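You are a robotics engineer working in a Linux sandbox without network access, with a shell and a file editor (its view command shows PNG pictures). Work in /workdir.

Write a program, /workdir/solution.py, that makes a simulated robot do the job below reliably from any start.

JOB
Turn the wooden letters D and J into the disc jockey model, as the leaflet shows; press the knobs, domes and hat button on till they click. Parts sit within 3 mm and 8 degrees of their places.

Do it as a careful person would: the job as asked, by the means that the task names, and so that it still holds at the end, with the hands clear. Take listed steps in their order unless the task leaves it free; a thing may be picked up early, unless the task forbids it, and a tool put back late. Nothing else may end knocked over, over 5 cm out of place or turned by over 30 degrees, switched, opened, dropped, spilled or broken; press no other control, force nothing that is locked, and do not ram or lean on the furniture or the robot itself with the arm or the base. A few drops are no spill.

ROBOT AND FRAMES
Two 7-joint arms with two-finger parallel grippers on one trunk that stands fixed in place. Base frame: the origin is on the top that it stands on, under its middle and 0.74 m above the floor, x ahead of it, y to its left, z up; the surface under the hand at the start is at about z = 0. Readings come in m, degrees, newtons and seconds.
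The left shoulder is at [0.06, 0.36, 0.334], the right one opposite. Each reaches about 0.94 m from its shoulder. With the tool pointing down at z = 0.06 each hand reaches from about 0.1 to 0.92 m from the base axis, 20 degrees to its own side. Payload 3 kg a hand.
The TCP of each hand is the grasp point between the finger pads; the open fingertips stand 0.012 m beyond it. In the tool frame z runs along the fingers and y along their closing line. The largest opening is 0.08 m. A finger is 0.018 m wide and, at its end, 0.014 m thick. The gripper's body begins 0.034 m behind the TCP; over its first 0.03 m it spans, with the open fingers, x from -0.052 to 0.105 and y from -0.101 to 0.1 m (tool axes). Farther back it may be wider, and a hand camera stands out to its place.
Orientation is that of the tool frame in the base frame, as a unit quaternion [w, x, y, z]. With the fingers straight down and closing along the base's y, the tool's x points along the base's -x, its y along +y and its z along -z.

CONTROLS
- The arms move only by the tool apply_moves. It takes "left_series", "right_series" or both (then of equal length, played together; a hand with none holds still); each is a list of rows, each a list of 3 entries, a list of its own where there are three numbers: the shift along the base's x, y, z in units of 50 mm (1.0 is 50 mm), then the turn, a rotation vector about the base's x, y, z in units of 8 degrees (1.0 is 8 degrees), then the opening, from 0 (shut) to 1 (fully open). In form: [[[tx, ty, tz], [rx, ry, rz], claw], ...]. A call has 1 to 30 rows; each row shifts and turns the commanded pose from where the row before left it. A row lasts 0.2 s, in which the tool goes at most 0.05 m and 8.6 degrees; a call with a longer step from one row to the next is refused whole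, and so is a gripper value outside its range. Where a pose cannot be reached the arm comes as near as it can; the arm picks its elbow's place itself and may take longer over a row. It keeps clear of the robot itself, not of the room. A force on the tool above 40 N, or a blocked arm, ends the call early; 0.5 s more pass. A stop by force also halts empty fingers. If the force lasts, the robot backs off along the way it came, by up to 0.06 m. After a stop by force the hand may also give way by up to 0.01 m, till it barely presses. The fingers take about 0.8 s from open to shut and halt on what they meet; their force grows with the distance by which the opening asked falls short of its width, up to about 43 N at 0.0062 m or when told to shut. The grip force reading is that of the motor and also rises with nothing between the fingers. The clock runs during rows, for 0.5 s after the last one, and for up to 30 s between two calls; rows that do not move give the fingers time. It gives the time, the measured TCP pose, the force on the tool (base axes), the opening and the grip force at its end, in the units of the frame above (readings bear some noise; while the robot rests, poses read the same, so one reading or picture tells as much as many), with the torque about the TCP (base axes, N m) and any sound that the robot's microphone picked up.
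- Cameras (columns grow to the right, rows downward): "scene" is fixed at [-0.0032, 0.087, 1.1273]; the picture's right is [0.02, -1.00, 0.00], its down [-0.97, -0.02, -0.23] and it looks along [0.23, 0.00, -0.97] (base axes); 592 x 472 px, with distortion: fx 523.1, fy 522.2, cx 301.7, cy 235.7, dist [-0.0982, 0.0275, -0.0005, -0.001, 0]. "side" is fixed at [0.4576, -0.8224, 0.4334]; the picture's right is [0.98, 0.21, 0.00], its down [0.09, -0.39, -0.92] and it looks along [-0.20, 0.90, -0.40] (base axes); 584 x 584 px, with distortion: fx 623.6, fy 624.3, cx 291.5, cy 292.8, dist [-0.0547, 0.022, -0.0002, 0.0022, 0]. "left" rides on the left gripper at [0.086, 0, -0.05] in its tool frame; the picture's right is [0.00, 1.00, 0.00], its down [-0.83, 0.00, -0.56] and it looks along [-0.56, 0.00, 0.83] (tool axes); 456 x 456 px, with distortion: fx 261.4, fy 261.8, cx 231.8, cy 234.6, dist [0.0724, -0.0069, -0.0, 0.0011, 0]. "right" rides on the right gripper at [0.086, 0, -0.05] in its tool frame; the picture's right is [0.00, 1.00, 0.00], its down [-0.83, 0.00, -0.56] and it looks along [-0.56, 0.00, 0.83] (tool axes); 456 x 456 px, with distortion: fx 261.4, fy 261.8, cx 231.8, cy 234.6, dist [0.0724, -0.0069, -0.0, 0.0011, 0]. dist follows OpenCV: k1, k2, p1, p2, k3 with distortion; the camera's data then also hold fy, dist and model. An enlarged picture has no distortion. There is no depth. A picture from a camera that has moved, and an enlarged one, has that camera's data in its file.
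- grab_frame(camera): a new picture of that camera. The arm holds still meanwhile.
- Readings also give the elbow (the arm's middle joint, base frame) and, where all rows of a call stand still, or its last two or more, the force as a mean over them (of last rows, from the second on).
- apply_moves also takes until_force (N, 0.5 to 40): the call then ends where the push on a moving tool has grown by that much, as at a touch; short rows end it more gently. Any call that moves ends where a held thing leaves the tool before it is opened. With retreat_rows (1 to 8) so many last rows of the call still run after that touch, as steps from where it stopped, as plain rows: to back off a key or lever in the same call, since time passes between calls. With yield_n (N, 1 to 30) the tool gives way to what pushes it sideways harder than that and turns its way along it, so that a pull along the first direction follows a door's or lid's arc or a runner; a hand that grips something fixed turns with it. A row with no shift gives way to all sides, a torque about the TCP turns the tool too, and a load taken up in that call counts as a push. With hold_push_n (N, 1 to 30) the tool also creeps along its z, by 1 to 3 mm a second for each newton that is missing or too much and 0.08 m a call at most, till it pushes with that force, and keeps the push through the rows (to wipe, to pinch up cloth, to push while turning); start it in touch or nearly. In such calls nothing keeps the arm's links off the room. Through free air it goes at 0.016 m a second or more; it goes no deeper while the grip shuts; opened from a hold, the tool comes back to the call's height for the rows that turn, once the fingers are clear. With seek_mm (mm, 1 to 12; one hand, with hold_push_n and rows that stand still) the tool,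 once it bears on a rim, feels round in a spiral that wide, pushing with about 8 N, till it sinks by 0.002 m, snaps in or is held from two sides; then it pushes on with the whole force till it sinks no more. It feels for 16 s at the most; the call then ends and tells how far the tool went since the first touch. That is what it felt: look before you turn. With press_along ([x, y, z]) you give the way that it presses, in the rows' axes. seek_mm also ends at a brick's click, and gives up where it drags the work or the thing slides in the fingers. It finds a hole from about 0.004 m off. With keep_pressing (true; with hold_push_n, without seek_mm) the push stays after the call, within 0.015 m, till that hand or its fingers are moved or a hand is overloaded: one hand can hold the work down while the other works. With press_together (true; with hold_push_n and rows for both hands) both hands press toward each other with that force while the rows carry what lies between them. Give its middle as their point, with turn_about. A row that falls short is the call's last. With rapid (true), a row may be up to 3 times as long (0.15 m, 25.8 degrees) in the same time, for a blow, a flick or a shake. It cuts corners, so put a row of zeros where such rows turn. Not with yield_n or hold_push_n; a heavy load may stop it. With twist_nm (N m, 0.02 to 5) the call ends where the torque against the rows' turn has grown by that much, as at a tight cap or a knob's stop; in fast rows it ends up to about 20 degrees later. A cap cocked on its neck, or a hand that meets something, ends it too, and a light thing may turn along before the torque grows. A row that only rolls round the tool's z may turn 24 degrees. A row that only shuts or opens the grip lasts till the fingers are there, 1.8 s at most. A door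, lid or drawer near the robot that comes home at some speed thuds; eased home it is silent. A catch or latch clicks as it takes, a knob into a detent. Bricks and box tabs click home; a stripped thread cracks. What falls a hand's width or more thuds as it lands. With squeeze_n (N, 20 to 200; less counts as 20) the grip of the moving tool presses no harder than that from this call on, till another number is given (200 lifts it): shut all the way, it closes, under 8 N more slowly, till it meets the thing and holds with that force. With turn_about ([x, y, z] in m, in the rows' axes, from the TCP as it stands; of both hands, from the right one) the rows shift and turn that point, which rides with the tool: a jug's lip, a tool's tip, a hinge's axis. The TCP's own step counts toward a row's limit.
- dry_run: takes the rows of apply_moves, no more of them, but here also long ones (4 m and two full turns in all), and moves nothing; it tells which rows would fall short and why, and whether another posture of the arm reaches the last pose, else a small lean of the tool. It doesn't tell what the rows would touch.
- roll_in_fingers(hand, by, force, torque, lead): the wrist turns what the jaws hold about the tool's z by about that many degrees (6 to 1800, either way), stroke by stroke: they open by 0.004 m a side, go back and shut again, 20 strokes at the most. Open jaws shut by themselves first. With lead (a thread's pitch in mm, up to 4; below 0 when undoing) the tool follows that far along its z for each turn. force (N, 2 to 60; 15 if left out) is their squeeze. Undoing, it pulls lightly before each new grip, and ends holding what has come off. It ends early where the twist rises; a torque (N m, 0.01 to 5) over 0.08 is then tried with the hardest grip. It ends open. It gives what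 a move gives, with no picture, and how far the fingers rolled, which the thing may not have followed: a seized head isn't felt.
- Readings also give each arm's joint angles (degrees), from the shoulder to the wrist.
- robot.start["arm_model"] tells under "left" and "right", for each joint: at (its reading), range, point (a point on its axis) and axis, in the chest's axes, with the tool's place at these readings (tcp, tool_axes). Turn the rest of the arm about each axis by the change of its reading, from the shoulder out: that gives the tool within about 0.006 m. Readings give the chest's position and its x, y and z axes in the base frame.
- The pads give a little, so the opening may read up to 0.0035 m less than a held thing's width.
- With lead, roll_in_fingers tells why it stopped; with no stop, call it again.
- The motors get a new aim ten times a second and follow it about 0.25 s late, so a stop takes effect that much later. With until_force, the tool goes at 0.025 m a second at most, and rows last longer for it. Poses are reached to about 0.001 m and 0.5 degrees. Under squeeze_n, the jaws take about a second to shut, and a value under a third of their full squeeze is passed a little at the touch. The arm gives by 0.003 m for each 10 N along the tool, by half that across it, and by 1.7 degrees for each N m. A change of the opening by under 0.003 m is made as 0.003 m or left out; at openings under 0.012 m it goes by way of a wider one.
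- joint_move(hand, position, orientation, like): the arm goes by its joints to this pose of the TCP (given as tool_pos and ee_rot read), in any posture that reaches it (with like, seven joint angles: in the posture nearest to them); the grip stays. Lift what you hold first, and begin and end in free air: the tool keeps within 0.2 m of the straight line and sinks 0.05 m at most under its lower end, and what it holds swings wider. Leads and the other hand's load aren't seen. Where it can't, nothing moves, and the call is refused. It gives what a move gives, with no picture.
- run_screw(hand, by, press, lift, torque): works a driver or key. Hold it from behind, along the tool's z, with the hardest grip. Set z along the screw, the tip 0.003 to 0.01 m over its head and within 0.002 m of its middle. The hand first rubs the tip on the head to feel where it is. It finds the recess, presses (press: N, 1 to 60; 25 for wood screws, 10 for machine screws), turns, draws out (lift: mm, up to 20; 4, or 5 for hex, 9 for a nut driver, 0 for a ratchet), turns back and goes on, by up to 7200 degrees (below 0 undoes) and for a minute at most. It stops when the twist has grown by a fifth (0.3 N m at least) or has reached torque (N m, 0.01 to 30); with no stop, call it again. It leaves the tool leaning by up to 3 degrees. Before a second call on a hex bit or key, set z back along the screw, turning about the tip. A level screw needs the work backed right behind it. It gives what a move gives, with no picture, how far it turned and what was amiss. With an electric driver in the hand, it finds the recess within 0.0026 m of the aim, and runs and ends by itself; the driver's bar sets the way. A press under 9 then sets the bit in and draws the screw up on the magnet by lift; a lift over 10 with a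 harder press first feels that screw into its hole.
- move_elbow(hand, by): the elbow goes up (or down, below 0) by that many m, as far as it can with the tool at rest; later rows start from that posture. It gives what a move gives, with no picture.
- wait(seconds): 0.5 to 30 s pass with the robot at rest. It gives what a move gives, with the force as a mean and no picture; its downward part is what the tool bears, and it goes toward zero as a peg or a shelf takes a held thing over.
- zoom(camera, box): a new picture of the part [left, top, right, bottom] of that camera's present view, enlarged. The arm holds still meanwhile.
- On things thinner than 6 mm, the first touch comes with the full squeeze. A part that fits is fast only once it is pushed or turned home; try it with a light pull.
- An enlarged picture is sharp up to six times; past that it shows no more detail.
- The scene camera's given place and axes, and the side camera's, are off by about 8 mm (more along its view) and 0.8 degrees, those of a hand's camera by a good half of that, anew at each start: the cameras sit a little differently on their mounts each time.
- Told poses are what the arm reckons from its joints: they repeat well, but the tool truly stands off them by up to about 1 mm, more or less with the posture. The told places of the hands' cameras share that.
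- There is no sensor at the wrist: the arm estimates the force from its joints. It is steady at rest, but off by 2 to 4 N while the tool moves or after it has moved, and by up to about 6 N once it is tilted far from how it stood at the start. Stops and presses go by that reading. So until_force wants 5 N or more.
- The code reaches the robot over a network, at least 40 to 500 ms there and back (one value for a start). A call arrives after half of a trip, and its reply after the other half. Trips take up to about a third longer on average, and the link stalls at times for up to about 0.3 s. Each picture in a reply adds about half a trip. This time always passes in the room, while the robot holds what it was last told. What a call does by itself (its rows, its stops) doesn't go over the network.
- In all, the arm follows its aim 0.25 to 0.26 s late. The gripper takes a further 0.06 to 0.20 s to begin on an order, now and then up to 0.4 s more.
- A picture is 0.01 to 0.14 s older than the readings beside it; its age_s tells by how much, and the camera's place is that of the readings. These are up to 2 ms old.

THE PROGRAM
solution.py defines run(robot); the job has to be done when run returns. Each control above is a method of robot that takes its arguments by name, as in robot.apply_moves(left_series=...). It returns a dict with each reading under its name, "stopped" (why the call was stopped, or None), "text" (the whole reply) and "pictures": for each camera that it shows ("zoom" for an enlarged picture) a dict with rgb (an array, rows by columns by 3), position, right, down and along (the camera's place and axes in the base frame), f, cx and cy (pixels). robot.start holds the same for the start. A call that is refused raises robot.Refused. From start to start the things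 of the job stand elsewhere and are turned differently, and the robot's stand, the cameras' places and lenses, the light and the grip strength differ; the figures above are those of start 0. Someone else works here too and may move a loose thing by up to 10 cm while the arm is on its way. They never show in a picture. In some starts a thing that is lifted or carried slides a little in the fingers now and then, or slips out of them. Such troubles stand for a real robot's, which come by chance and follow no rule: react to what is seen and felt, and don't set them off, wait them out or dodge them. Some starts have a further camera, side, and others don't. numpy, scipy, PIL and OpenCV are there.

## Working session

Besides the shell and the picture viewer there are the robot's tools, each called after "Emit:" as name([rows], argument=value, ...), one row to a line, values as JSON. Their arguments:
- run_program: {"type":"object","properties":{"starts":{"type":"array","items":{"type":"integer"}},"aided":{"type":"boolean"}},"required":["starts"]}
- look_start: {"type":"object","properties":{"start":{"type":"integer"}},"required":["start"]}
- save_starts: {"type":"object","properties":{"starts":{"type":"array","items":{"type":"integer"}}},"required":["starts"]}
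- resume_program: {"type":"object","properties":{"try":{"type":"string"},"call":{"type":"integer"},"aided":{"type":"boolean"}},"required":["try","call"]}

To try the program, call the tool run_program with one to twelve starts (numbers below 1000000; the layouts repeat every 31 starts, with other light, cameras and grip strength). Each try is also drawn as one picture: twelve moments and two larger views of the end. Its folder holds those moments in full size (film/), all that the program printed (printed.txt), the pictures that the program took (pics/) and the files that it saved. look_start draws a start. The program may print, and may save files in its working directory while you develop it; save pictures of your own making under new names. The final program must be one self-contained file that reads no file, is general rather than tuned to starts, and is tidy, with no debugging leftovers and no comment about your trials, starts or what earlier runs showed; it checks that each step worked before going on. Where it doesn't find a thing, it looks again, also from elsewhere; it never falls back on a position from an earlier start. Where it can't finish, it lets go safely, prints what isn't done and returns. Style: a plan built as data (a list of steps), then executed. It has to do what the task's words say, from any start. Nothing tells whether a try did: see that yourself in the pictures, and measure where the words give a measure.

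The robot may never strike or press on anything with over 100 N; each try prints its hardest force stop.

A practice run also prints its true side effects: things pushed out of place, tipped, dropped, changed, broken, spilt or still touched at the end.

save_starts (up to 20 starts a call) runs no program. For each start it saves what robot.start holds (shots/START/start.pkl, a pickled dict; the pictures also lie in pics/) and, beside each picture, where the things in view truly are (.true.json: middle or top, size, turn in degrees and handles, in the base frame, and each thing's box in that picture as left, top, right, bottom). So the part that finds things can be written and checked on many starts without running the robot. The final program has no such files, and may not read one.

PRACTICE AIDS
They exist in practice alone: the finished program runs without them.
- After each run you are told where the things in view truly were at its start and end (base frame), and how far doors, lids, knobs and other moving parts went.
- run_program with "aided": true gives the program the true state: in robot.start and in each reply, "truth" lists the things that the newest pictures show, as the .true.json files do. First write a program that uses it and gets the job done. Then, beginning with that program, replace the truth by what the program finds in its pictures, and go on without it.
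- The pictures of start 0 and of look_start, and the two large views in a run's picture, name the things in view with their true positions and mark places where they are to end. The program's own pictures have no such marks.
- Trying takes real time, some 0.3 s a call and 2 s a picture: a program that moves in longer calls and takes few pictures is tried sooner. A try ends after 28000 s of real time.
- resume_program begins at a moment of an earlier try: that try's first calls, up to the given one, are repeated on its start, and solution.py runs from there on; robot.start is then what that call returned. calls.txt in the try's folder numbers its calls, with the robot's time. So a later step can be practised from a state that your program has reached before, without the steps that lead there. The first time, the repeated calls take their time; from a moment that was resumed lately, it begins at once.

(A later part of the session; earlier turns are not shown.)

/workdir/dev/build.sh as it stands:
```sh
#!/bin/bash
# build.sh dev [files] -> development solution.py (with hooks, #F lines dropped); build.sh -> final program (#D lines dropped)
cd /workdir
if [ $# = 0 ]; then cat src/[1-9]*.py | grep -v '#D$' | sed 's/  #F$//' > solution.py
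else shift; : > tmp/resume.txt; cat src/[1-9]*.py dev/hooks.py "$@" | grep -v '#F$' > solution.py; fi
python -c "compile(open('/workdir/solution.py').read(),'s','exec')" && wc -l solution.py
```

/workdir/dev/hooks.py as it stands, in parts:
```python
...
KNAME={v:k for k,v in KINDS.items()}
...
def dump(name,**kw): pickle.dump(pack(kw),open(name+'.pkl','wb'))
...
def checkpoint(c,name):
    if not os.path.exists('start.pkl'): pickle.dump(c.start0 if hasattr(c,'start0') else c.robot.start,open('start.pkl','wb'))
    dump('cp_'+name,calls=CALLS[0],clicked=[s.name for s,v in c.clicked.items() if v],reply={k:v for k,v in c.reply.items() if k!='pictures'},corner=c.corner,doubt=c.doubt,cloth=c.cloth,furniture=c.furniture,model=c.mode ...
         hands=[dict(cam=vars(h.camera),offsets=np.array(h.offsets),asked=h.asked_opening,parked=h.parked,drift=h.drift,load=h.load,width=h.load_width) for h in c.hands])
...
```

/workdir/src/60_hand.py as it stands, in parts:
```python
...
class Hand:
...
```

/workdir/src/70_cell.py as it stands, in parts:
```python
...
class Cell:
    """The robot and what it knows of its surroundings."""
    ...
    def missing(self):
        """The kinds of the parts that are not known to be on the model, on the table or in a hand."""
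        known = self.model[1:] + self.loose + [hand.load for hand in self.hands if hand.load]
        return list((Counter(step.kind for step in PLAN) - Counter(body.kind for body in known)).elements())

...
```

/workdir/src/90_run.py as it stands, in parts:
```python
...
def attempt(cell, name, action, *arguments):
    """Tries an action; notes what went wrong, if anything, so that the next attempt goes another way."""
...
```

View /workdir/tmp/a.png

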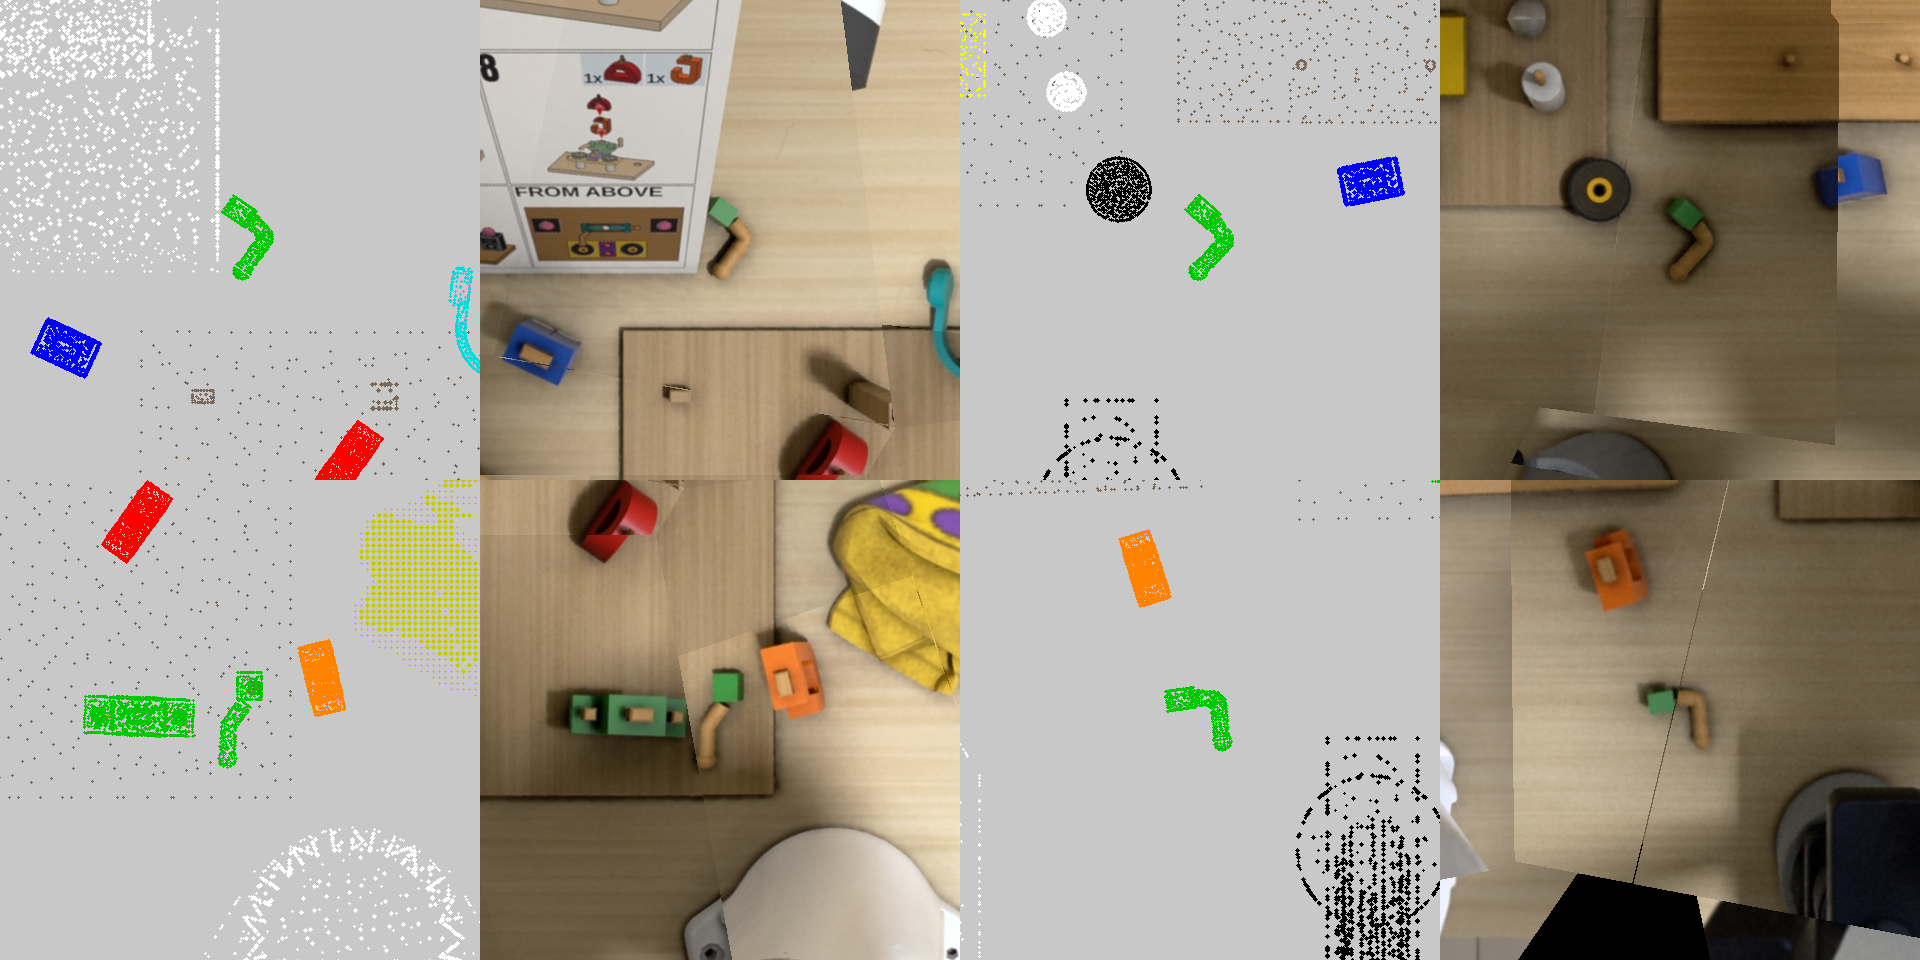

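```bash
cd /workdir; cat > dev/e4.py <<'EOF'
ALLVIEWS=[]
_snap=Hand.snap
def snap(self,box):
    v=_snap(self,box);ALLVIEWS.append(v);return v
Hand.snap=snap
def run(robot):
    c=Cell(robot);attempt(c,'find',clear_up)
    print('missing',[KNAME[k] for k in c.missing()],'looks',len(ALLVIEWS)-40,'cpu %.0f'%time.process_time())
    dump('stock',views=ALLVIEWS[8:40],close=ALLVIEWS[40:],calib=ALLVIEWS[:8],loose=c.loose,model=c.model,furniture=c.furniture,cloth=c.cloth,corner=c.corner)
    checkpoint(c,'stock')
EOF
dev/build.sh dev dev/e4.py; cat dev/cmp.py
```

```text
2893 solution.py
"""python dev/cmp.py run starts... : found parts against the truth"""
import sys;sys.path.insert(0,'/workdir/dev')
from load import *
def cmp(s,bodies):
    out=[];used=[]
    for name,L in truth(s).items():
        if name not in TN: continue
        for t in L:
            c=[b for b in bodies if b.kind is TN[name]]
            if not c: out.append('NO '+name);continue
            b=min(c,key=lambda b:norm(b.centre-t['centre']));e=(b.centre-t['centre'])/MM;R=b.pose[:3,:3];tilt=np.arccos(R[2,2])/DEG
            dy=(np.arctan2(R[1,0],R[0,0])/DEG-t['yaw']+180/b.kind.turns)%(360/b.kind.turns)-180/b.kind.turns
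            if norm(e)>2.5 or abs(tilt-t['tilt'])>3 or (abs(dy)>4 and b.kind.turns<3 and tilt<30): out.append('%s e%s tilt %.0f/%s dyaw %.0f'%(name,e.round(1),tilt,t['tilt'],dy))
    return out
if __name__=='__main__':
  for s in map(int,sys.argv[2:]):
    d=undump(f'/workdir/runs/{sys.argv[1]}_start{s}/stock.pkl');print(s,cmp(s%31,d['loose']+d['model']),[desc(b)[:60] for b in d['loose'] if b.kind in(KNOB,DOME,BUTTON) and (b.pose[2,2]<.995 or b.cloud[:,2].min()>.008)])
```

Emit:
run_program(starts=[15,16,17,18,19,20,22,23])

```text
start 15: the program ran to its end; ended at 265 s after 110 calls; force stops 0; side effects: none; picture: runs/028_start15/film.png
truly, at the start (base frame, m): model stage middle [0.353, 0.233, 0.015], turned -93.0 degrees; toy speaker middle [0.505, 0.66, 0.035], turned 23.0 degrees; desk leg middle [0.223, 0.349, 0.031], turned 90.0 degrees; toy record middle [0.387, 0.728, 0.005], turned 124.0 degrees; toy speaker middle [0.363, 0.416, 0.041], turned -57.0 degrees; desk leg middle [0.284, 0.453, 0.037], turned -23.0 degrees; toy record middle [0.461, 0.581, 0.011], turned 156.0 degrees; desk top middle [0.305, 0.552, 0.015], turned -90.0 degrees; mixer block middle [0.291, 0.658, 0.011], turned -66.0 degrees; trouser block middle [0.186, 0.103, 0.028], turned -118.0 degrees; shirt block middle [0.23, -0.042, 0.03], turned -10.0 degrees; reaching arm middle [0.24, -0.128, 0.012], turned -49.0 degrees; raised arm middle [0.241, 0.141, 0.008], turned 102.0 degrees; j-shaped head middle [0.432, 0.032, 0.037], turned -90.0 degrees; d-shaped hat middle [0.359, 0.003, 0.031], turned -10.0 degrees; toy headphones middle [0.437, -0.124, 0.04], turned -136.0 degrees
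truly, at the end (base frame, m): model stage middle [0.353, 0.233, 0.015], turned -93.0 degrees; toy speaker middle [0.505, 0.66, 0.035], turned 23.0 degrees; desk leg middle [0.223, 0.349, 0.031], turned 90.0 degrees; toy record middle [0.387, 0.728, 0.005], turned 124.0 degrees; toy speaker middle [0.363, 0.416, 0.041], turned -57.0 degrees; desk leg middle [0.284, 0.453, 0.037], turned -23.0 degrees; toy record middle [0.461, 0.581, 0.011], turned 156.0 degrees; desk top middle [0.305, 0.552, 0.015], turned -90.0 degrees; mixer block middle [0.291, 0.658, 0.011], turned -66.0 degrees; trouser block middle [0.186, 0.103, 0.028], turned -118.0 degrees; shirt block middle [0.23, -0.042, 0.03], turned -10.0 degrees; reaching arm middle [0.24, -0.128, 0.012], turned -49.0 degrees; raised arm middle [0.241, 0.141, 0.008], turned 102.0 degrees; j-shaped head middle [0.432, 0.032, 0.037], turned -90.0 degrees; d-shaped hat middle [0.359, 0.003, 0.031], turned -10.0 degrees; toy headphones middle [0.437, -0.124, 0.04], turned -136.0 degrees
missing [] looks 20 cpu 89

start 16: the program ran to its end; ended at 214 s after 100 calls; force stops 0; side effects: none; picture: runs/028_start16/film.png
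truly, at the start (base frame, m): model stage middle [0.274, 0.086, 0.015], turned 79.0 degrees; toy speaker middle [0.53, 0.524, 0.035], turned 15.0 degrees; desk leg middle [0.439, 0.257, 0.037], turned -74.0 degrees; toy record middle [0.189, 0.551, 0.005], turned 82.0 degrees; toy speaker middle [0.456, 0.326, 0.041], turned -153.0 degrees; desk leg middle [0.372, 0.39, 0.037], turned -90.0 degrees; toy record middle [0.233, 0.312, 0.011], turned -174.0 degrees; desk top middle [0.305, 0.402, 0.015], turned -90.0 degrees; mixer block middle [0.421, 0.162, 0.011], turned 106.0 degrees; trouser block middle [0.325, -0.125, 0.034], turned -180.0 degrees; shirt block middle [0.233, -0.235, 0.03], turned 157.0 degrees; reaching arm middle [0.271, -0.308, 0.012], turned -127.0 degrees; raised arm middle [0.38, -0.351, 0.008], turned 162.0 degrees; j-shaped head middle [0.476, -0.024, 0.031], turned -91.0 degrees; d-shaped hat middle [0.359, -0.241, 0.031], turned 54.0 degrees; toy headphones middle [0.481, -0.198, 0.016], turned -154.0 degrees
truly, at the end (base frame, m): model stage middle [0.274, 0.086, 0.015], turned 79.0 degrees; toy speaker middle [0.53, 0.524, 0.035], turned 15.0 degrees; desk leg middle [0.439, 0.257, 0.037], turned -74.0 degrees; toy record middle [0.189, 0.551, 0.005], turned 82.0 degrees; toy speaker middle [0.456, 0.326, 0.041], turned -153.0 degrees; desk leg middle [0.372, 0.39, 0.037], turned -90.0 degrees; toy record middle [0.233, 0.312, 0.011], turned -174.0 degrees; desk top middle [0.305, 0.402, 0.015], turned -90.0 degrees; mixer block middle [0.421, 0.162, 0.011], turned 106.0 degrees; trouser block middle [0.325, -0.125, 0.034], turned -180.0 degrees; shirt block middle [0.233, -0.235, 0.03], turned 157.0 degrees; reaching arm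 middle [0.271, -0.308, 0.012], turned -127.0 degrees; raised arm middle [0.38, -0.351, 0.008], turned 162.0 degrees; j-shaped head middle [0.476, -0.024, 0.031], turned -91.0 degrees; d-shaped hat middle [0.359, -0.241, 0.031], turned 54.0 degrees; toy headphones middle [0.481, -0.198, 0.016], turned -154.0 degrees
missing [] looks 16 cpu 71

start 17: the program ran to its end; ended at 246 s after 107 calls; force stops 0; side effects: none; picture: runs/028_start17/film.png
truly, at the start (base frame, m): model stage middle [0.287, 0.233, 0.015], turned -158.0 degrees; toy speaker middle [0.527, 0.531, 0.035], turned 100.0 degrees; desk leg middle [0.247, 0.548, 0.037], turned -119.0 degrees; toy record middle [0.067, 0.637, 0.005], turned 8.0 degrees; toy speaker middle [0.531, 0.675, 0.035], turned 23.0 degrees; desk leg middle [0.361, 0.569, 0.037], turned -27.0 degrees; toy record middle [0.438, 0.466, 0.011], turned -4.0 degrees; desk top middle [0.305, 0.552, 0.015], turned -90.0 degrees; mixer block middle [0.439, 0.725, 0.011], turned 119.0 degrees; trouser block middle [0.469, 0.107, 0.028], turned -88.0 degrees; shirt block middle [0.102, -0.123, 0.024], turned -47.0 degrees; reaching arm middle [0.259, -0.173, 0.01], turned -107.0 degrees; raised arm middle [0.367, 0.097, 0.008], turned -30.0 degrees; j-shaped head middle [0.463, -0.01, 0.037], turned 155.0 degrees; d-shaped hat middle [0.28, -0.116, 0.031], turned -4.0 degrees; toy headphones middle [0.454, -0.114, 0.041], turned 97.0 degrees
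truly, at the end (base frame, m): model stage middle [0.287, 0.233, 0.015], turned -158.0 degrees; toy speaker middle [0.527, 0.531, 0.035], turned 100.0 degrees; desk leg middle [0.247, 0.548, 0.037], turned -119.0 degrees; toy record middle [0.067, 0.637, 0.005], turned 8.0 degrees; toy speaker middle [0.531, 0.675, 0.035], turned 23.0 degrees; desk leg middle [0.361, 0.569, 0.037], turned -27.0 degrees; toy record middle [0.438, 0.466, 0.011], turned -4.0 degrees; desk top middle [0.305, 0.552, 0.015], turned -90.0 degrees; mixer block middle [0.439, 0.725, 0.011], turned 119.0 degrees; trouser block middle [0.469, 0.107, 0.028], turned -88.0 degrees; shirt block middle [0.102, -0.123, 0.024], turned -47.0 degrees; reaching arm middle [0.259, -0.173, 0.01], turned -107.0 degrees; raised arm middle [0.367, 0.097, 0.008], turned -30.0 degrees; j-shaped head middle [0.463, -0.01, 0.037], turned 155.0 degrees; d-shaped hat middle [0.28, -0.116, 0.031], turned -4.0 degrees; toy headphones middle [0.454, -0.114, 0.041], turned 97.0 degrees
missing [] looks 18 cpu 80

start 18: the program ran to its end; ended at 223 s after 103 calls; force stops 0; side effects: none; picture: runs/028_start18/film.png
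truly, at the start (base frame, m): model stage middle [0.345, 0.137, 0.015], turned -95.0 degrees; toy speaker middle [0.514, 0.521, 0.035], turned 105.0 degrees; desk leg middle [0.283, 0.625, 0.031], turned 99.0 degrees; toy record middle [0.327, 0.324, 0.011], turned 154.0 degrees; toy speaker middle [0.418, 0.366, 0.041], turned 66.0 degrees; desk leg middle [0.372, 0.44, 0.037], turned -90.0 degrees; toy record middle [0.146, 0.521, 0.005], turned 145.0 degrees; desk top middle [0.305, 0.452, 0.015], turned -90.0 degrees; mixer block middle [0.29, 0.57, 0.011], turned -73.0 degrees; trouser block middle [0.372, -0.066, 0.034], turned -52.0 degrees; shirt block middle [0.278, -0.223, 0.03], turned 149.0 degrees; reaching arm middle [0.153, -0.22, 0.006], turned 172.0 degrees; raised arm middle [0.438, -0.01, 0.008], turned -158.0 degrees; j-shaped head middle [0.1, 0.007, 0.031], turned -122.0 degrees; d-shaped hat middle [0.303, -0.105, 0.031], turned 107.0 degrees; toy headphones middle [0.456, -0.13, 0.017], turned -9.0 degrees
truly, at the end (base frame, m): model stage middle [0.345, 0.137, 0.015], turned -95.0 degrees; toy speaker middle [0.514, 0.521, 0.035], turned 105.0 degrees; desk leg middle [0.283, 0.625, 0.031], turned 99.0 degrees; toy record middle [0.327, 0.324, 0.011], turned 154.0 degrees; toy speaker middle [0.418, 0.366, 0.041], turned 66.0 degrees; desk leg middle [0.372, 0.44, 0.037], turned -90.0 degrees; toy record middle [0.146, 0.521, 0.005], turned 145.0 degrees; desk top middle [0.305, 0.452, 0.015], turned -90.0 degrees; mixer block middle [0.29, 0.57, 0.011], turned -73.0 degrees; trouser block middle [0.372, -0.066, 0.034], turned -52.0 degrees; shirt block middle [0.278, -0.223, 0.03], turned 149.0 degrees; reaching arm middle [0.153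, -0.22, 0.006], turned 172.0 degrees; raised arm middle [0.438, -0.01, 0.008], turned -158.0 degrees; j-shaped head middle [0.1, 0.007, 0.031], turned -122.0 degrees; d-shaped hat middle [0.303, -0.105, 0.031], turned 107.0 degrees; toy headphones middle [0.456, -0.13, 0.017], turned -9.0 degrees
missing [] looks 14 cpu 74

start 19: the program ran to its end; ended at 164 s after 89 calls; force stops 0; side effects: none; picture: runs/028_start19/film.png
truly, at the start (base frame, m): model stage middle [0.335, -0.196, 0.015], turned 20.0 degrees; toy speaker middle [0.423, 0.217, 0.041], turned 60.0 degrees; desk leg middle [0.415, -0.05, 0.031], turned 177.0 degrees; toy record middle [0.531, 0.25, 0.005], turned -144.0 degrees; toy speaker middle [0.44, 0.025, 0.041], turned -90.0 degrees; desk leg middle [0.365, 0.148, 0.037], turned -85.0 degrees; toy record middle [0.522, 0.142, 0.005], turned 39.0 degrees; desk top middle [0.305, 0.152, 0.015], turned -90.0 degrees; mixer block middle [0.237, 0.284, 0.011], turned 158.0 degrees; trouser block middle [0.556, -0.503, 0.028], turned 134.0 degrees; shirt block middle [0.24, -0.455, 0.03], turned -90.0 degrees; reaching arm middle [0.256, -0.535, 0.012], turned -90.0 degrees; raised arm middle [0.47, -0.339, 0.025], turned 83.0 degrees; j-shaped head middle [0.47, -0.417, 0.037], turned -152.0 degrees; d-shaped hat middle [0.366, -0.42, 0.031], turned 20.0 degrees; toy headphones middle [0.362, -0.598, 0.025], turned 154.0 degrees
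truly, at the end (base frame, m): model stage middle [0.335, -0.196, 0.015], turned 20.0 degrees; toy speaker middle [0.423, 0.217, 0.041], turned 60.0 degrees; desk leg middle [0.415, -0.05, 0.031], turned 177.0 degrees; toy record middle [0.531, 0.25, 0.005], turned -144.0 degrees; toy speaker middle [0.44, 0.025, 0.041], turned -90.0 degrees; desk leg middle [0.365, 0.148, 0.037], turned -85.0 degrees; toy record middle [0.522, 0.142, 0.005], turned 39.0 degrees; desk top middle [0.305, 0.152, 0.015], turned -90.0 degrees; mixer block middle [0.237, 0.284, 0.011], turned 158.0 degrees; trouser block middle [0.556, -0.503, 0.028], turned 134.0 degrees; shirt block middle [0.24, -0.455, 0.03], turned -90.0 degrees; reaching arm middle [0.256, -0.535, 0.012], turned -90.0 degrees; raised arm middle [0.47, -0.339, 0.025], turned 83.0 degrees; j-shaped head middle [0.47, -0.417, 0.037], turned -152.0 degrees; d-shaped hat middle [0.366, -0.42, 0.031], turned 20.0 degrees; toy headphones middle [0.362, -0.598, 0.025], turned 154.0 degrees
missing [] looks 12 cpu 79

start 20: the program ran to its end; ended at 219 s after 118 calls; force stops 0; side effects: none; picture: runs/028_start20/film.png
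truly, at the start (base frame, m): model stage middle [0.284, 0.07, 0.015], turned -90.0 degrees; toy speaker middle [0.337, 0.439, 0.041], turned -48.0 degrees; desk leg middle [0.556, 0.478, 0.031], turned 137.0 degrees; toy record middle [0.271, 0.585, 0.005], turned -11.0 degrees; toy speaker middle [0.424, 0.376, 0.041], turned 179.0 degrees; desk leg middle [0.257, 0.3, 0.037], turned 58.0 degrees; toy record middle [0.24, 0.244, 0.011], turned -19.0 degrees; desk top middle [0.255, 0.402, 0.015], turned -90.0 degrees; mixer block middle [0.146, 0.185, 0.011], turned -24.0 degrees; trouser block middle [0.472, -0.232, 0.028], turned 97.0 degrees; shirt block middle [0.194, -0.184, 0.03], turned -163.0 degrees; reaching arm middle [0.185, -0.248, 0.012], turned -55.0 degrees; raised arm middle [0.621, -0.206, 0.008], turned 114.0 degrees; j-shaped head middle [0.227, -0.112, 0.037], turned 24.0 degrees; d-shaped hat middle [0.268, -0.195, 0.031], turned -90.0 degrees; toy headphones middle [0.461, -0.079, 0.029], turned 100.0 degrees
truly, at the end (base frame, m): model stage middle [0.284, 0.07, 0.015], turned -90.0 degrees; toy speaker middle [0.337, 0.439, 0.041], turned -48.0 degrees; desk leg middle [0.556, 0.478, 0.031], turned 137.0 degrees; toy record middle [0.271, 0.585, 0.005], turned -11.0 degrees; toy speaker middle [0.424, 0.376, 0.041], turned 179.0 degrees; desk leg middle [0.257, 0.3, 0.037], turned 58.0 degrees; toy record middle [0.24, 0.244, 0.011], turned -19.0 degrees; desk top middle [0.255, 0.402, 0.015], turned -90.0 degrees; mixer block middle [0.146, 0.185, 0.011], turned -24.0 degrees; trouser block middle [0.472, -0.232, 0.028], turned 97.0 degrees; shirt block middle [0.194, -0.184, 0.03], turned -163.0 degrees; reaching arm middle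 [0.185, -0.248, 0.012], turned -55.0 degrees; raised arm middle [0.621, -0.206, 0.008], turned 114.0 degrees; j-shaped head middle [0.227, -0.112, 0.037], turned 24.0 degrees; d-shaped hat middle [0.268, -0.195, 0.031], turned -90.0 degrees; toy headphones middle [0.461, -0.079, 0.029], turned 100.0 degrees
missing [] looks 14 cpu 75

start 22: the program ran to its end; ended at 211 s after 108 calls; force stops 0; side effects: none; picture: runs/028_start22/film.png
truly, at the start (base frame, m): model stage middle [0.353, -0.17, 0.015], turned -90.0 degrees; toy speaker middle [0.203, 0.307, 0.035], turned -63.0 degrees; desk leg middle [0.208, -0.092, 0.031], turned -29.0 degrees; toy record middle [0.305, 0.295, 0.005], turned -1.0 degrees; toy speaker middle [0.311, 0.008, 0.041], turned -115.0 degrees; desk leg middle [0.392, 0.135, 0.037], turned 78.0 degrees; toy record middle [0.419, 0.315, 0.005], turned 136.0 degrees; desk top middle [0.305, 0.152, 0.015], turned -90.0 degrees; mixer block middle [0.407, 0.198, 0.017], turned -46.0 degrees; trouser block middle [0.225, -0.338, 0.034], turned 50.0 degrees; shirt block middle [0.233, -0.486, 0.03], turned -165.0 degrees; reaching arm middle [0.255, -0.535, 0.012], turned -90.0 degrees; raised arm middle [0.301, -0.319, 0.021], turned 88.0 degrees; j-shaped head middle [0.546, -0.459, 0.031], turned 95.0 degrees; d-shaped hat middle [0.339, -0.404, 0.031], turned 47.0 degrees; toy headphones middle [0.377, -0.508, 0.017], turned -19.0 degrees
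truly, at the end (base frame, m): model stage middle [0.353, -0.17, 0.015], turned -90.0 degrees; toy speaker middle [0.203, 0.307, 0.035], turned -63.0 degrees; desk leg middle [0.208, -0.092, 0.031], turned -29.0 degrees; toy record middle [0.305, 0.295, 0.005], turned -1.0 degrees; toy speaker middle [0.311, 0.008, 0.041], turned -115.0 degrees; desk leg middle [0.392, 0.135, 0.037], turned 78.0 degrees; toy record middle [0.419, 0.315, 0.005], turned 136.0 degrees; desk top middle [0.305, 0.152, 0.015], turned -90.0 degrees; mixer block middle [0.407, 0.198, 0.017], turned -46.0 degrees; trouser block middle [0.225, -0.338, 0.034], turned 50.0 degrees; shirt block middle [0.233, -0.486, 0.03], turned -165.0 degrees; reaching arm middle [0.255, -0.535, 0.012], turned -90.0 degrees; raised arm middle [0.301, -0.319, 0.021], turned 88.0 degrees; j-shaped head middle [0.546, -0.459, 0.031], turned 95.0 degrees; d-shaped hat middle [0.339, -0.404, 0.031], turned 47.0 degrees; toy headphones middle [0.377, -0.508, 0.017], turned -19.0 degrees
missing [] looks 18 cpu 81

start 23: the program ran to its end; ended at 219 s after 111 calls; force stops 0; side effects: none; picture: runs/028_start23/film.png
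truly, at the start (base frame, m): model stage middle [0.29, 0.08, 0.015], turned -90.0 degrees; toy speaker middle [0.199, 0.557, 0.035], turned -165.0 degrees; desk leg middle [0.378, 0.319, 0.037], turned 143.0 degrees; toy record middle [0.509, 0.35, 0.005], turned -9.0 degrees; toy speaker middle [0.446, 0.47, 0.038], turned -86.0 degrees; desk leg middle [0.356, 0.421, 0.037], turned -163.0 degrees; toy record middle [0.414, 0.177, 0.005], turned -89.0 degrees; desk top middle [0.254, 0.399, 0.015], turned -89.0 degrees; mixer block middle [0.323, 0.527, 0.011], turned -174.0 degrees; trouser block middle [0.214, -0.086, 0.034], turned -151.0 degrees; shirt block middle [0.19, -0.205, 0.03], turned -90.0 degrees; reaching arm middle [0.205, -0.285, 0.012], turned -90.0 degrees; raised arm middle [0.265, -0.121, 0.028], turned -90.0 degrees; j-shaped head middle [0.534, -0.226, 0.031], turned -97.0 degrees; d-shaped hat middle [0.257, -0.221, 0.031], turned 160.0 degrees; toy headphones middle [0.407, -0.17, 0.016], turned -174.0 degrees
truly, at the end (base frame, m): model stage middle [0.29, 0.08, 0.015], turned -90.0 degrees; toy speaker middle [0.199, 0.557, 0.035], turned -165.0 degrees; desk leg middle [0.378, 0.319, 0.037], turned 143.0 degrees; toy record middle [0.509, 0.35, 0.005], turned -9.0 degrees; toy speaker middle [0.446, 0.47, 0.038], turned -86.0 degrees; desk leg middle [0.356, 0.421, 0.037], turned -163.0 degrees; toy record middle [0.414, 0.177, 0.005], turned -89.0 degrees; desk top middle [0.254, 0.399, 0.015], turned -89.0 degrees; mixer block middle [0.323, 0.527, 0.011], turned -174.0 degrees; trouser block middle [0.214, -0.086, 0.034], turned -151.0 degrees; shirt block middle [0.19, -0.205, 0.03], turned -90.0 degrees; reaching arm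 middle [0.205, -0.285, 0.012], turned -90.0 degrees; raised arm middle [0.265, -0.121, 0.028], turned -90.0 degrees; j-shaped head middle [0.534, -0.226, 0.031], turned -97.0 degrees; d-shaped hat middle [0.257, -0.221, 0.031], turned 160.0 degrees; toy headphones middle [0.407, -0.17, 0.016], turned -174.0 degrees
missing [] looks 18 cpu 77
```

Emit:
run_program(starts=[24,25,26,28,29,30,1,5,12])

```text
start 24: the program ran to its end; ended at 224 s after 115 calls; force stops 0; side effects: none; picture: runs/029_start24/film.png
truly, at the start (base frame, m): model stage middle [0.34, -0.07, 0.015], turned -90.0 degrees; toy speaker middle [0.451, 0.153, 0.041], turned 117.0 degrees; desk leg middle [0.57, 0.213, 0.031], turned 129.0 degrees; toy record middle [0.235, 0.303, 0.011], turned -90.0 degrees; toy speaker middle [0.399, 0.396, 0.035], turned -3.0 degrees; desk leg middle [0.403, 0.224, 0.037], turned 154.0 degrees; toy record middle [0.186, 0.388, 0.005], turned -104.0 degrees; desk top middle [0.305, 0.252, 0.015], turned -90.0 degrees; mixer block middle [0.468, 0.014, 0.011], turned 138.0 degrees; trouser block middle [0.191, 0.023, 0.028], turned 115.0 degrees; shirt block middle [0.251, -0.324, 0.03], turned 48.0 degrees; reaching arm middle [0.24, -0.425, 0.012], turned -14.0 degrees; raised arm middle [0.319, -0.481, 0.02], turned -91.0 degrees; j-shaped head middle [0.222, -0.058, 0.031], turned 64.0 degrees; d-shaped hat middle [0.356, -0.329, 0.031], turned 80.0 degrees; toy headphones middle [0.389, -0.412, 0.038], turned 6.0 degrees
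truly, at the end (base frame, m): model stage middle [0.34, -0.07, 0.015], turned -90.0 degrees; toy speaker middle [0.451, 0.153, 0.041], turned 117.0 degrees; desk leg middle [0.57, 0.213, 0.031], turned 129.0 degrees; toy record middle [0.235, 0.303, 0.011], turned -90.0 degrees; toy speaker middle [0.399, 0.396, 0.035], turned -3.0 degrees; desk leg middle [0.403, 0.224, 0.037], turned 154.0 degrees; toy record middle [0.186, 0.388, 0.005], turned -104.0 degrees; desk top middle [0.305, 0.252, 0.015], turned -90.0 degrees; mixer block middle [0.468, 0.014, 0.011], turned 138.0 degrees; trouser block middle [0.191, 0.023, 0.028], turned 115.0 degrees; shirt block middle [0.251, -0.324, 0.03], turned 48.0 degrees; reaching arm middle [0.24, -0.425, 0.012], turned -14.0 degrees; raised arm middle [0.319, -0.481, 0.02], turned -91.0 degrees; j-shaped head middle [0.222, -0.058, 0.031], turned 64.0 degrees; d-shaped hat middle [0.356, -0.329, 0.031], turned 80.0 degrees; toy headphones middle [0.389, -0.412, 0.038], turned 6.0 degrees
missing [] looks 24 cpu 63

start 25: the program ran to its end; ended at 50 s after 61 calls; force stops 0; side effects: none; picture: runs/029_start25/film.png
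truly, at the start (base frame, m): model stage middle [0.379, 0.137, 0.015], turned -98.0 degrees; toy speaker middle [0.28, 0.502, 0.041], turned 28.0 degrees; desk leg middle [0.318, 0.614, 0.031], turned -23.0 degrees; toy record middle [0.123, 0.549, 0.005], turned -103.0 degrees; toy speaker middle [0.364, 0.506, 0.041], turned -61.0 degrees; desk leg middle [0.372, 0.44, 0.037], turned -90.0 degrees; toy record middle [0.235, 0.427, 0.011], turned -90.0 degrees; desk top middle [0.307, 0.379, 0.015], turned 81.0 degrees; mixer block middle [0.563, 0.448, 0.011], turned 17.0 degrees; trouser block middle [0.235, 0.092, 0.028], turned 28.0 degrees; shirt block middle [0.254, -0.109, 0.03], turned 176.0 degrees; reaching arm middle [0.255, -0.235, 0.012], turned -90.0 degrees; raised arm middle [0.342, -0.235, 0.025], turned -162.0 degrees; j-shaped head middle [0.426, -0.241, 0.037], turned -28.0 degrees; d-shaped hat middle [0.36, -0.166, 0.031], turned 50.0 degrees; toy headphones middle [0.531, -0.177, 0.011], turned -89.0 degrees
truly, at the end (base frame, m): model stage middle [0.379, 0.137, 0.015], turned -98.0 degrees; toy speaker middle [0.28, 0.502, 0.041], turned 28.0 degrees; desk leg middle [0.318, 0.614, 0.031], turned -23.0 degrees; toy record middle [0.123, 0.549, 0.005], turned -103.0 degrees; toy speaker middle [0.364, 0.506, 0.041], turned -61.0 degrees; desk leg middle [0.372, 0.44, 0.037], turned -90.0 degrees; toy record middle [0.235, 0.427, 0.011], turned -90.0 degrees; desk top middle [0.307, 0.379, 0.015], turned 81.0 degrees; mixer block middle [0.563, 0.448, 0.011], turned 17.0 degrees; trouser block middle [0.235, 0.092, 0.028], turned 28.0 degrees; shirt block middle [0.254, -0.109, 0.03], turned 176.0 degrees; reaching arm middle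 [0.255, -0.235, 0.012], turned -90.0 degrees; raised arm middle [0.342, -0.235, 0.025], turned -162.0 degrees; j-shaped head middle [0.426, -0.241, 0.037], turned -28.0 degrees; d-shaped hat middle [0.36, -0.166, 0.031], turned 50.0 degrees; toy headphones middle [0.531, -0.177, 0.011], turned -89.0 degrees
find: the stage was not found
missing ['LEG', 'LEG', 'DESK', 'RECORD', 'RECORD', 'MIXER', 'KNOB', 'KNOB', 'TROUSERS', 'SHIRT', 'REACHING_ARM', 'RAISED_ARM', 'HEAD', 'HAT', 'HEADPHONES', 'BUTTON', 'SPEAKER', 'SPEAKER', 'DOME', 'DOME'] looks 0 cpu 8

start 26: the program ran to its end; ended at 228 s after 124 calls; force stops 0; side effects: none; picture: runs/029_start26/film.png
truly, at the start (base frame, m): model stage middle [0.22, 0.011, 0.015], turned -161.0 degrees; toy speaker middle [0.347, 0.408, 0.041], turned 113.0 degrees; desk leg middle [0.351, 0.509, 0.031], turned -56.0 degrees; toy record middle [0.164, 0.489, 0.005], turned -106.0 degrees; toy speaker middle [0.479, 0.314, 0.035], turned 47.0 degrees; desk leg middle [0.337, 0.336, 0.037], turned 101.0 degrees; toy record middle [0.282, 0.18, 0.009], turned 81.0 degrees; desk top middle [0.255, 0.352, 0.015], turned -90.0 degrees; mixer block middle [0.227, 0.484, 0.011], turned 19.0 degrees; trouser block middle [0.38, -0.259, 0.034], turned 112.0 degrees; shirt block middle [0.19, -0.255, 0.03], turned -90.0 degrees; reaching arm middle [0.205, -0.335, 0.012], turned -90.0 degrees; raised arm middle [0.472, -0.205, 0.008], turned -89.0 degrees; j-shaped head middle [0.358, -0.345, 0.037], turned 180.0 degrees; d-shaped hat middle [0.238, -0.23, 0.031], turned -67.0 degrees; toy headphones middle [0.523, -0.236, 0.011], turned 74.0 degrees
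truly, at the end (base frame, m): model stage middle [0.22, 0.011, 0.015], turned -161.0 degrees; toy speaker middle [0.347, 0.408, 0.041], turned 113.0 degrees; desk leg middle [0.351, 0.509, 0.031], turned -56.0 degrees; toy record middle [0.164, 0.489, 0.005], turned -106.0 degrees; toy speaker middle [0.479, 0.314, 0.035], turned 47.0 degrees; desk leg middle [0.337, 0.336, 0.037], turned 101.0 degrees; toy record middle [0.282, 0.18, 0.009], turned 81.0 degrees; desk top middle [0.255, 0.352, 0.015], turned -90.0 degrees; mixer block middle [0.227, 0.484, 0.011], turned 19.0 degrees; trouser block middle [0.38, -0.259, 0.034], turned 112.0 degrees; shirt block middle [0.19, -0.255, 0.03], turned -90.0 degrees; reaching arm middle [0.205, -0.335, 0.012], turned -90.0 degrees; raised arm middle [0.472, -0.205, 0.008], turned -89.0 degrees; j-shaped head middle [0.358, -0.345, 0.037], turned 180.0 degrees; d-shaped hat middle [0.238, -0.23, 0.031], turned -67.0 degrees; toy headphones middle [0.523, -0.236, 0.011], turned 74.0 degrees
missing [] looks 24 cpu 67

start 28: the program ran to its end; ended at 182 s after 95 calls; force stops 0; side effects: none; picture: runs/029_start28/film.png
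truly, at the start (base frame, m): model stage middle [0.282, 0.101, 0.015], turned -177.0 degrees; toy speaker middle [0.389, 0.539, 0.035], turned 129.0 degrees; desk leg middle [0.199, 0.547, 0.031], turned 114.0 degrees; toy record middle [0.144, 0.26, 0.011], turned 11.0 degrees; toy speaker middle [0.395, 0.289, 0.041], turned 53.0 degrees; desk leg middle [0.323, 0.303, 0.037], turned -158.0 degrees; toy record middle [0.129, 0.552, 0.005], turned -112.0 degrees; desk top middle [0.228, 0.416, 0.015], turned 107.0 degrees; mixer block middle [0.478, 0.395, 0.011], turned -28.0 degrees; trouser block middle [0.281, -0.128, 0.034], turned 121.0 degrees; shirt block middle [0.19, -0.205, 0.03], turned -90.0 degrees; reaching arm middle [0.205, -0.285, 0.012], turned -90.0 degrees; raised arm middle [0.35, -0.019, 0.008], turned 127.0 degrees; j-shaped head middle [0.201, -0.047, 0.031], turned 31.0 degrees; d-shaped hat middle [0.257, -0.24, 0.031], turned -179.0 degrees; toy headphones middle [0.426, -0.197, 0.039], turned 18.0 degrees
truly, at the end (base frame, m): model stage middle [0.282, 0.101, 0.015], turned -177.0 degrees; toy speaker middle [0.389, 0.539, 0.035], turned 129.0 degrees; desk leg middle [0.199, 0.547, 0.031], turned 114.0 degrees; toy record middle [0.144, 0.26, 0.011], turned 11.0 degrees; toy speaker middle [0.395, 0.289, 0.041], turned 53.0 degrees; desk leg middle [0.323, 0.303, 0.037], turned -158.0 degrees; toy record middle [0.129, 0.552, 0.005], turned -112.0 degrees; desk top middle [0.228, 0.416, 0.015], turned 107.0 degrees; mixer block middle [0.478, 0.395, 0.011], turned -28.0 degrees; trouser block middle [0.281, -0.128, 0.034], turned 121.0 degrees; shirt block middle [0.19, -0.205, 0.03], turned -90.0 degrees; reaching arm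 middle [0.205, -0.285, 0.012], turned -90.0 degrees; raised arm middle [0.35, -0.019, 0.008], turned 127.0 degrees; j-shaped head middle [0.201, -0.047, 0.031], turned 31.0 degrees; d-shaped hat middle [0.257, -0.24, 0.031], turned -179.0 degrees; toy headphones middle [0.426, -0.197, 0.039], turned 18.0 degrees
missing [] looks 12 cpu 51

start 29: the program ran to its end; ended at 194 s after 109 calls; force stops 0; side effects: none; picture: runs/029_start29/film.png
truly, at the start (base frame, m): model stage middle [0.336, 0.061, 0.015], turned -91.0 degrees; toy speaker middle [0.422, 0.562, 0.035], turned 69.0 degrees; desk leg middle [0.448, 0.421, 0.037], turned 98.0 degrees; toy record middle [0.21, 0.178, 0.005], turned 21.0 degrees; toy speaker middle [0.591, 0.344, 0.035], turned 24.0 degrees; desk leg middle [0.304, 0.292, 0.037], turned -70.0 degrees; toy record middle [0.466, 0.305, 0.011], turned -122.0 degrees; desk top middle [0.305, 0.402, 0.015], turned -90.0 degrees; mixer block middle [0.214, 0.533, 0.011], turned -160.0 degrees; trouser block middle [0.471, -0.038, 0.028], turned 147.0 degrees; shirt block middle [0.249, -0.214, 0.03], turned -89.0 degrees; reaching arm middle [0.265, -0.293, 0.012], turned -89.0 degrees; raised arm middle [0.285, -0.112, 0.025], turned 24.0 degrees; j-shaped head middle [0.608, -0.18, 0.031], turned -137.0 degrees; d-shaped hat middle [0.34, -0.233, 0.031], turned 170.0 degrees; toy headphones middle [0.468, -0.176, 0.017], turned 150.0 degrees
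truly, at the end (base frame, m): model stage middle [0.336, 0.061, 0.015], turned -91.0 degrees; toy speaker middle [0.422, 0.562, 0.035], turned 69.0 degrees; desk leg middle [0.448, 0.421, 0.037], turned 98.0 degrees; toy record middle [0.21, 0.178, 0.005], turned 21.0 degrees; toy speaker middle [0.591, 0.344, 0.035], turned 24.0 degrees; desk leg middle [0.304, 0.292, 0.037], turned -70.0 degrees; toy record middle [0.466, 0.305, 0.011], turned -122.0 degrees; desk top middle [0.305, 0.402, 0.015], turned -90.0 degrees; mixer block middle [0.214, 0.533, 0.011], turned -160.0 degrees; trouser block middle [0.471, -0.038, 0.028], turned 147.0 degrees; shirt block middle [0.249, -0.214, 0.03], turned -89.0 degrees; reaching arm middle [0.265, -0.293, 0.012], turned -89.0 degrees; raised arm middle [0.285, -0.112, 0.025], turned 24.0 degrees; j-shaped head middle [0.608, -0.18, 0.031], turned -137.0 degrees; d-shaped hat middle [0.34, -0.233, 0.031], turned 170.0 degrees; toy headphones middle [0.468, -0.176, 0.017], turned 150.0 degrees
missing [] looks 20 cpu 59

start 30: the program ran to its end; ended at 231 s after 117 calls; force stops 0; side effects: none; picture: runs/029_start30/film.png
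truly, at the start (base frame, m): model stage middle [0.338, 0.247, 0.015], turned -89.0 degrees; toy speaker middle [0.467, 0.567, 0.041], turned 72.0 degrees; desk leg middle [0.069, 0.583, 0.031], turned 74.0 degrees; toy record middle [0.145, 0.691, 0.005], turned 94.0 degrees; toy speaker middle [0.381, 0.689, 0.035], turned -78.0 degrees; desk leg middle [0.372, 0.54, 0.037], turned -90.0 degrees; toy record middle [0.469, 0.397, 0.011], turned 119.0 degrees; desk top middle [0.305, 0.552, 0.015], turned -90.0 degrees; mixer block middle [0.27, 0.437, 0.017], turned 14.0 degrees; trouser block middle [0.497, 0.031, 0.02], turned -90.0 degrees; shirt block middle [0.264, -0.041, 0.03], turned 128.0 degrees; reaching arm middle [0.097, -0.124, 0.006], turned -159.0 degrees; raised arm middle [0.295, 0.079, 0.019], turned -20.0 degrees; j-shaped head middle [0.426, -0.158, 0.037], turned 86.0 degrees; d-shaped hat middle [0.391, -0.071, 0.031], turned -127.0 degrees; toy headphones middle [0.462, -0.034, 0.016], turned -134.0 degrees
truly, at the end (base frame, m): model stage middle [0.338, 0.247, 0.015], turned -89.0 degrees; toy speaker middle [0.467, 0.567, 0.041], turned 72.0 degrees; desk leg middle [0.069, 0.583, 0.031], turned 74.0 degrees; toy record middle [0.145, 0.691, 0.005], turned 94.0 degrees; toy speaker middle [0.381, 0.689, 0.035], turned -78.0 degrees; desk leg middle [0.372, 0.54, 0.037], turned -90.0 degrees; toy record middle [0.469, 0.397, 0.011], turned 119.0 degrees; desk top middle [0.305, 0.552, 0.015], turned -90.0 degrees; mixer block middle [0.27, 0.437, 0.017], turned 14.0 degrees; trouser block middle [0.497, 0.031, 0.02], turned -90.0 degrees; shirt block middle [0.264, -0.041, 0.03], turned 128.0 degrees; reaching arm middle [0.097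, -0.124, 0.006], turned -159.0 degrees; raised arm middle [0.295, 0.079, 0.019], turned -20.0 degrees; j-shaped head middle [0.426, -0.158, 0.037], turned 86.0 degrees; d-shaped hat middle [0.391, -0.071, 0.031], turned -127.0 degrees; toy headphones middle [0.462, -0.034, 0.016], turned -134.0 degrees
missing [] looks 22 cpu 61

start 1: the program ran to its end; ended at 166 s after 98 calls; force stops 0; side effects: none; picture: runs/029_start1/film.png
truly, at the start (base frame, m): model stage middle [0.34, -0.17, 0.015], turned -90.0 degrees; toy speaker middle [0.488, 0.112, 0.039], turned 118.0 degrees; desk leg middle [0.257, 0.285, 0.031], turned 14.0 degrees; toy record middle [0.333, 0.276, 0.005], turned 0.0 degrees; toy speaker middle [0.316, -0.002, 0.041], turned 119.0 degrees; desk leg middle [0.393, 0.169, 0.037], turned 163.0 degrees; toy record middle [0.427, 0.268, 0.005], turned -68.0 degrees; desk top middle [0.305, 0.152, 0.015], turned -90.0 degrees; mixer block middle [0.076, 0.191, 0.011], turned 32.0 degrees; trouser block middle [0.472, -0.272, 0.028], turned -58.0 degrees; shirt block middle [0.246, -0.41, 0.03], turned 175.0 degrees; reaching arm middle [0.258, -0.524, 0.012], turned -92.0 degrees; raised arm middle [0.219, -0.045, 0.008], turned -174.0 degrees; j-shaped head middle [0.186, -0.245, 0.031], turned -67.0 degrees; d-shaped hat middle [0.392, -0.449, 0.031], turned 138.0 degrees; toy headphones middle [0.367, -0.615, 0.028], turned 4.0 degrees
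truly, at the end (base frame, m): model stage middle [0.34, -0.17, 0.015], turned -90.0 degrees; toy speaker middle [0.488, 0.112, 0.039], turned 118.0 degrees; desk leg middle [0.257, 0.285, 0.031], turned 14.0 degrees; toy record middle [0.333, 0.276, 0.005], turned 0.0 degrees; toy speaker middle [0.316, -0.002, 0.041], turned 119.0 degrees; desk leg middle [0.393, 0.169, 0.037], turned 163.0 degrees; toy record middle [0.427, 0.268, 0.005], turned -68.0 degrees; desk top middle [0.305, 0.152, 0.015], turned -90.0 degrees; mixer block middle [0.076, 0.191, 0.011], turned 32.0 degrees; trouser block middle [0.472, -0.272, 0.028], turned -58.0 degrees; shirt block middle [0.246, -0.41, 0.03], turned 175.0 degrees; reaching arm middle [0.258, -0.524, 0.012], turned -92.0 degrees; raised arm middle [0.219, -0.045, 0.008], turned -174.0 degrees; j-shaped head middle [0.186, -0.245, 0.031], turned -67.0 degrees; d-shaped hat middle [0.392, -0.449, 0.031], turned 138.0 degrees; toy headphones middle [0.367, -0.615, 0.028], turned 4.0 degrees
missing [] looks 16 cpu 54

start 5: the program ran to its end; ended at 175 s after 107 calls; force stops 0; side effects: none; picture: runs/029_start5/film.png
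truly, at the start (base frame, m): model stage middle [0.291, 0.12, 0.015], turned -88.0 degrees; toy speaker middle [0.32, 0.591, 0.035], turned 88.0 degrees; desk leg middle [0.389, 0.332, 0.037], turned 8.0 degrees; toy record middle [0.206, 0.589, 0.005], turned -127.0 degrees; toy speaker middle [0.201, 0.288, 0.04], turned -3.0 degrees; desk leg middle [0.407, 0.441, 0.037], turned 99.0 degrees; toy record middle [0.551, 0.494, 0.005], turned -127.0 degrees; desk top middle [0.278, 0.415, 0.015], turned -1.0 degrees; mixer block middle [0.105, 0.57, 0.011], turned 152.0 degrees; trouser block middle [0.114, -0.003, 0.028], turned -37.0 degrees; shirt block middle [0.242, -0.156, 0.03], turned -92.0 degrees; reaching arm middle [0.254, -0.236, 0.012], turned -92.0 degrees; raised arm middle [0.502, -0.255, 0.008], turned -92.0 degrees; j-shaped head middle [0.363, -0.263, 0.037], turned -3.0 degrees; d-shaped hat middle [0.371, -0.193, 0.031], turned -142.0 degrees; toy headphones middle [0.524, -0.191, 0.011], turned 63.0 degrees
truly, at the end (base frame, m): model stage middle [0.291, 0.12, 0.015], turned -88.0 degrees; toy speaker middle [0.32, 0.591, 0.035], turned 88.0 degrees; desk leg middle [0.389, 0.332, 0.037], turned 8.0 degrees; toy record middle [0.206, 0.589, 0.005], turned -127.0 degrees; toy speaker middle [0.201, 0.288, 0.04], turned -3.0 degrees; desk leg middle [0.407, 0.441, 0.037], turned 99.0 degrees; toy record middle [0.551, 0.494, 0.005], turned -127.0 degrees; desk top middle [0.278, 0.415, 0.015], turned -1.0 degrees; mixer block middle [0.105, 0.57, 0.011], turned 152.0 degrees; trouser block middle [0.114, -0.003, 0.028], turned -37.0 degrees; shirt block middle [0.242, -0.156, 0.03], turned -92.0 degrees; reaching arm middle [0.254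, -0.236, 0.012], turned -92.0 degrees; raised arm middle [0.502, -0.255, 0.008], turned -92.0 degrees; j-shaped head middle [0.363, -0.263, 0.037], turned -3.0 degrees; d-shaped hat middle [0.371, -0.193, 0.031], turned -142.0 degrees; toy headphones middle [0.524, -0.191, 0.011], turned 63.0 degrees
missing [] looks 18 cpu 51

start 12: the program ran to its end; ended at 245 s after 130 calls; force stops 0; side effects: none; picture: runs/029_start12/film.png
truly, at the start (base frame, m): model stage middle [0.289, 0.072, 0.015], turned -88.0 degrees; toy speaker middle [0.518, 0.432, 0.035], turned 66.0 degrees; desk leg middle [0.407, 0.36, 0.037], turned 106.0 degrees; toy record middle [0.173, 0.433, 0.011], turned 170.0 degrees; toy speaker middle [0.15, 0.178, 0.035], turned -94.0 degrees; desk leg middle [0.322, 0.39, 0.037], turned -90.0 degrees; toy record middle [0.477, 0.514, 0.005], turned -119.0 degrees; desk top middle [0.255, 0.402, 0.015], turned -90.0 degrees; mixer block middle [0.126, 0.541, 0.011], turned 5.0 degrees; trouser block middle [0.092, -0.075, 0.028], turned -34.0 degrees; shirt block middle [0.2, -0.273, 0.03], turned -1.0 degrees; reaching arm middle [0.215, -0.33, 0.01], turned 71.0 degrees; raised arm middle [0.52, -0.205, 0.008], turned -172.0 degrees; j-shaped head middle [0.289, -0.286, 0.037], turned 168.0 degrees; d-shaped hat middle [0.249, -0.164, 0.031], turned -49.0 degrees; toy headphones middle [0.391, -0.279, 0.037], turned 142.0 degrees
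truly, at the end (base frame, m): model stage middle [0.289, 0.072, 0.015], turned -88.0 degrees; toy speaker middle [0.518, 0.432, 0.035], turned 66.0 degrees; desk leg middle [0.407, 0.36, 0.037], turned 106.0 degrees; toy record middle [0.173, 0.433, 0.011], turned 170.0 degrees; toy speaker middle [0.15, 0.178, 0.035], turned -94.0 degrees; desk leg middle [0.322, 0.39, 0.037], turned -90.0 degrees; toy record middle [0.477, 0.514, 0.005], turned -119.0 degrees; desk top middle [0.255, 0.402, 0.015], turned -90.0 degrees; mixer block middle [0.126, 0.541, 0.011], turned 5.0 degrees; trouser block middle [0.092, -0.075, 0.028], turned -34.0 degrees; shirt block middle [0.2, -0.273, 0.03], turned -1.0 degrees; reaching arm middle [0.215, -0.33, 0.01], turned 71.0 degrees; raised arm middle [0.52, -0.205, 0.008], turned -172.0 degrees; j-shaped head middle [0.289, -0.286, 0.037], turned 168.0 degrees; d-shaped hat middle [0.249, -0.164, 0.031], turned -49.0 degrees; toy headphones middle [0.391, -0.279, 0.037], turned 142.0 degrees
missing [] looks 26 cpu 87
```

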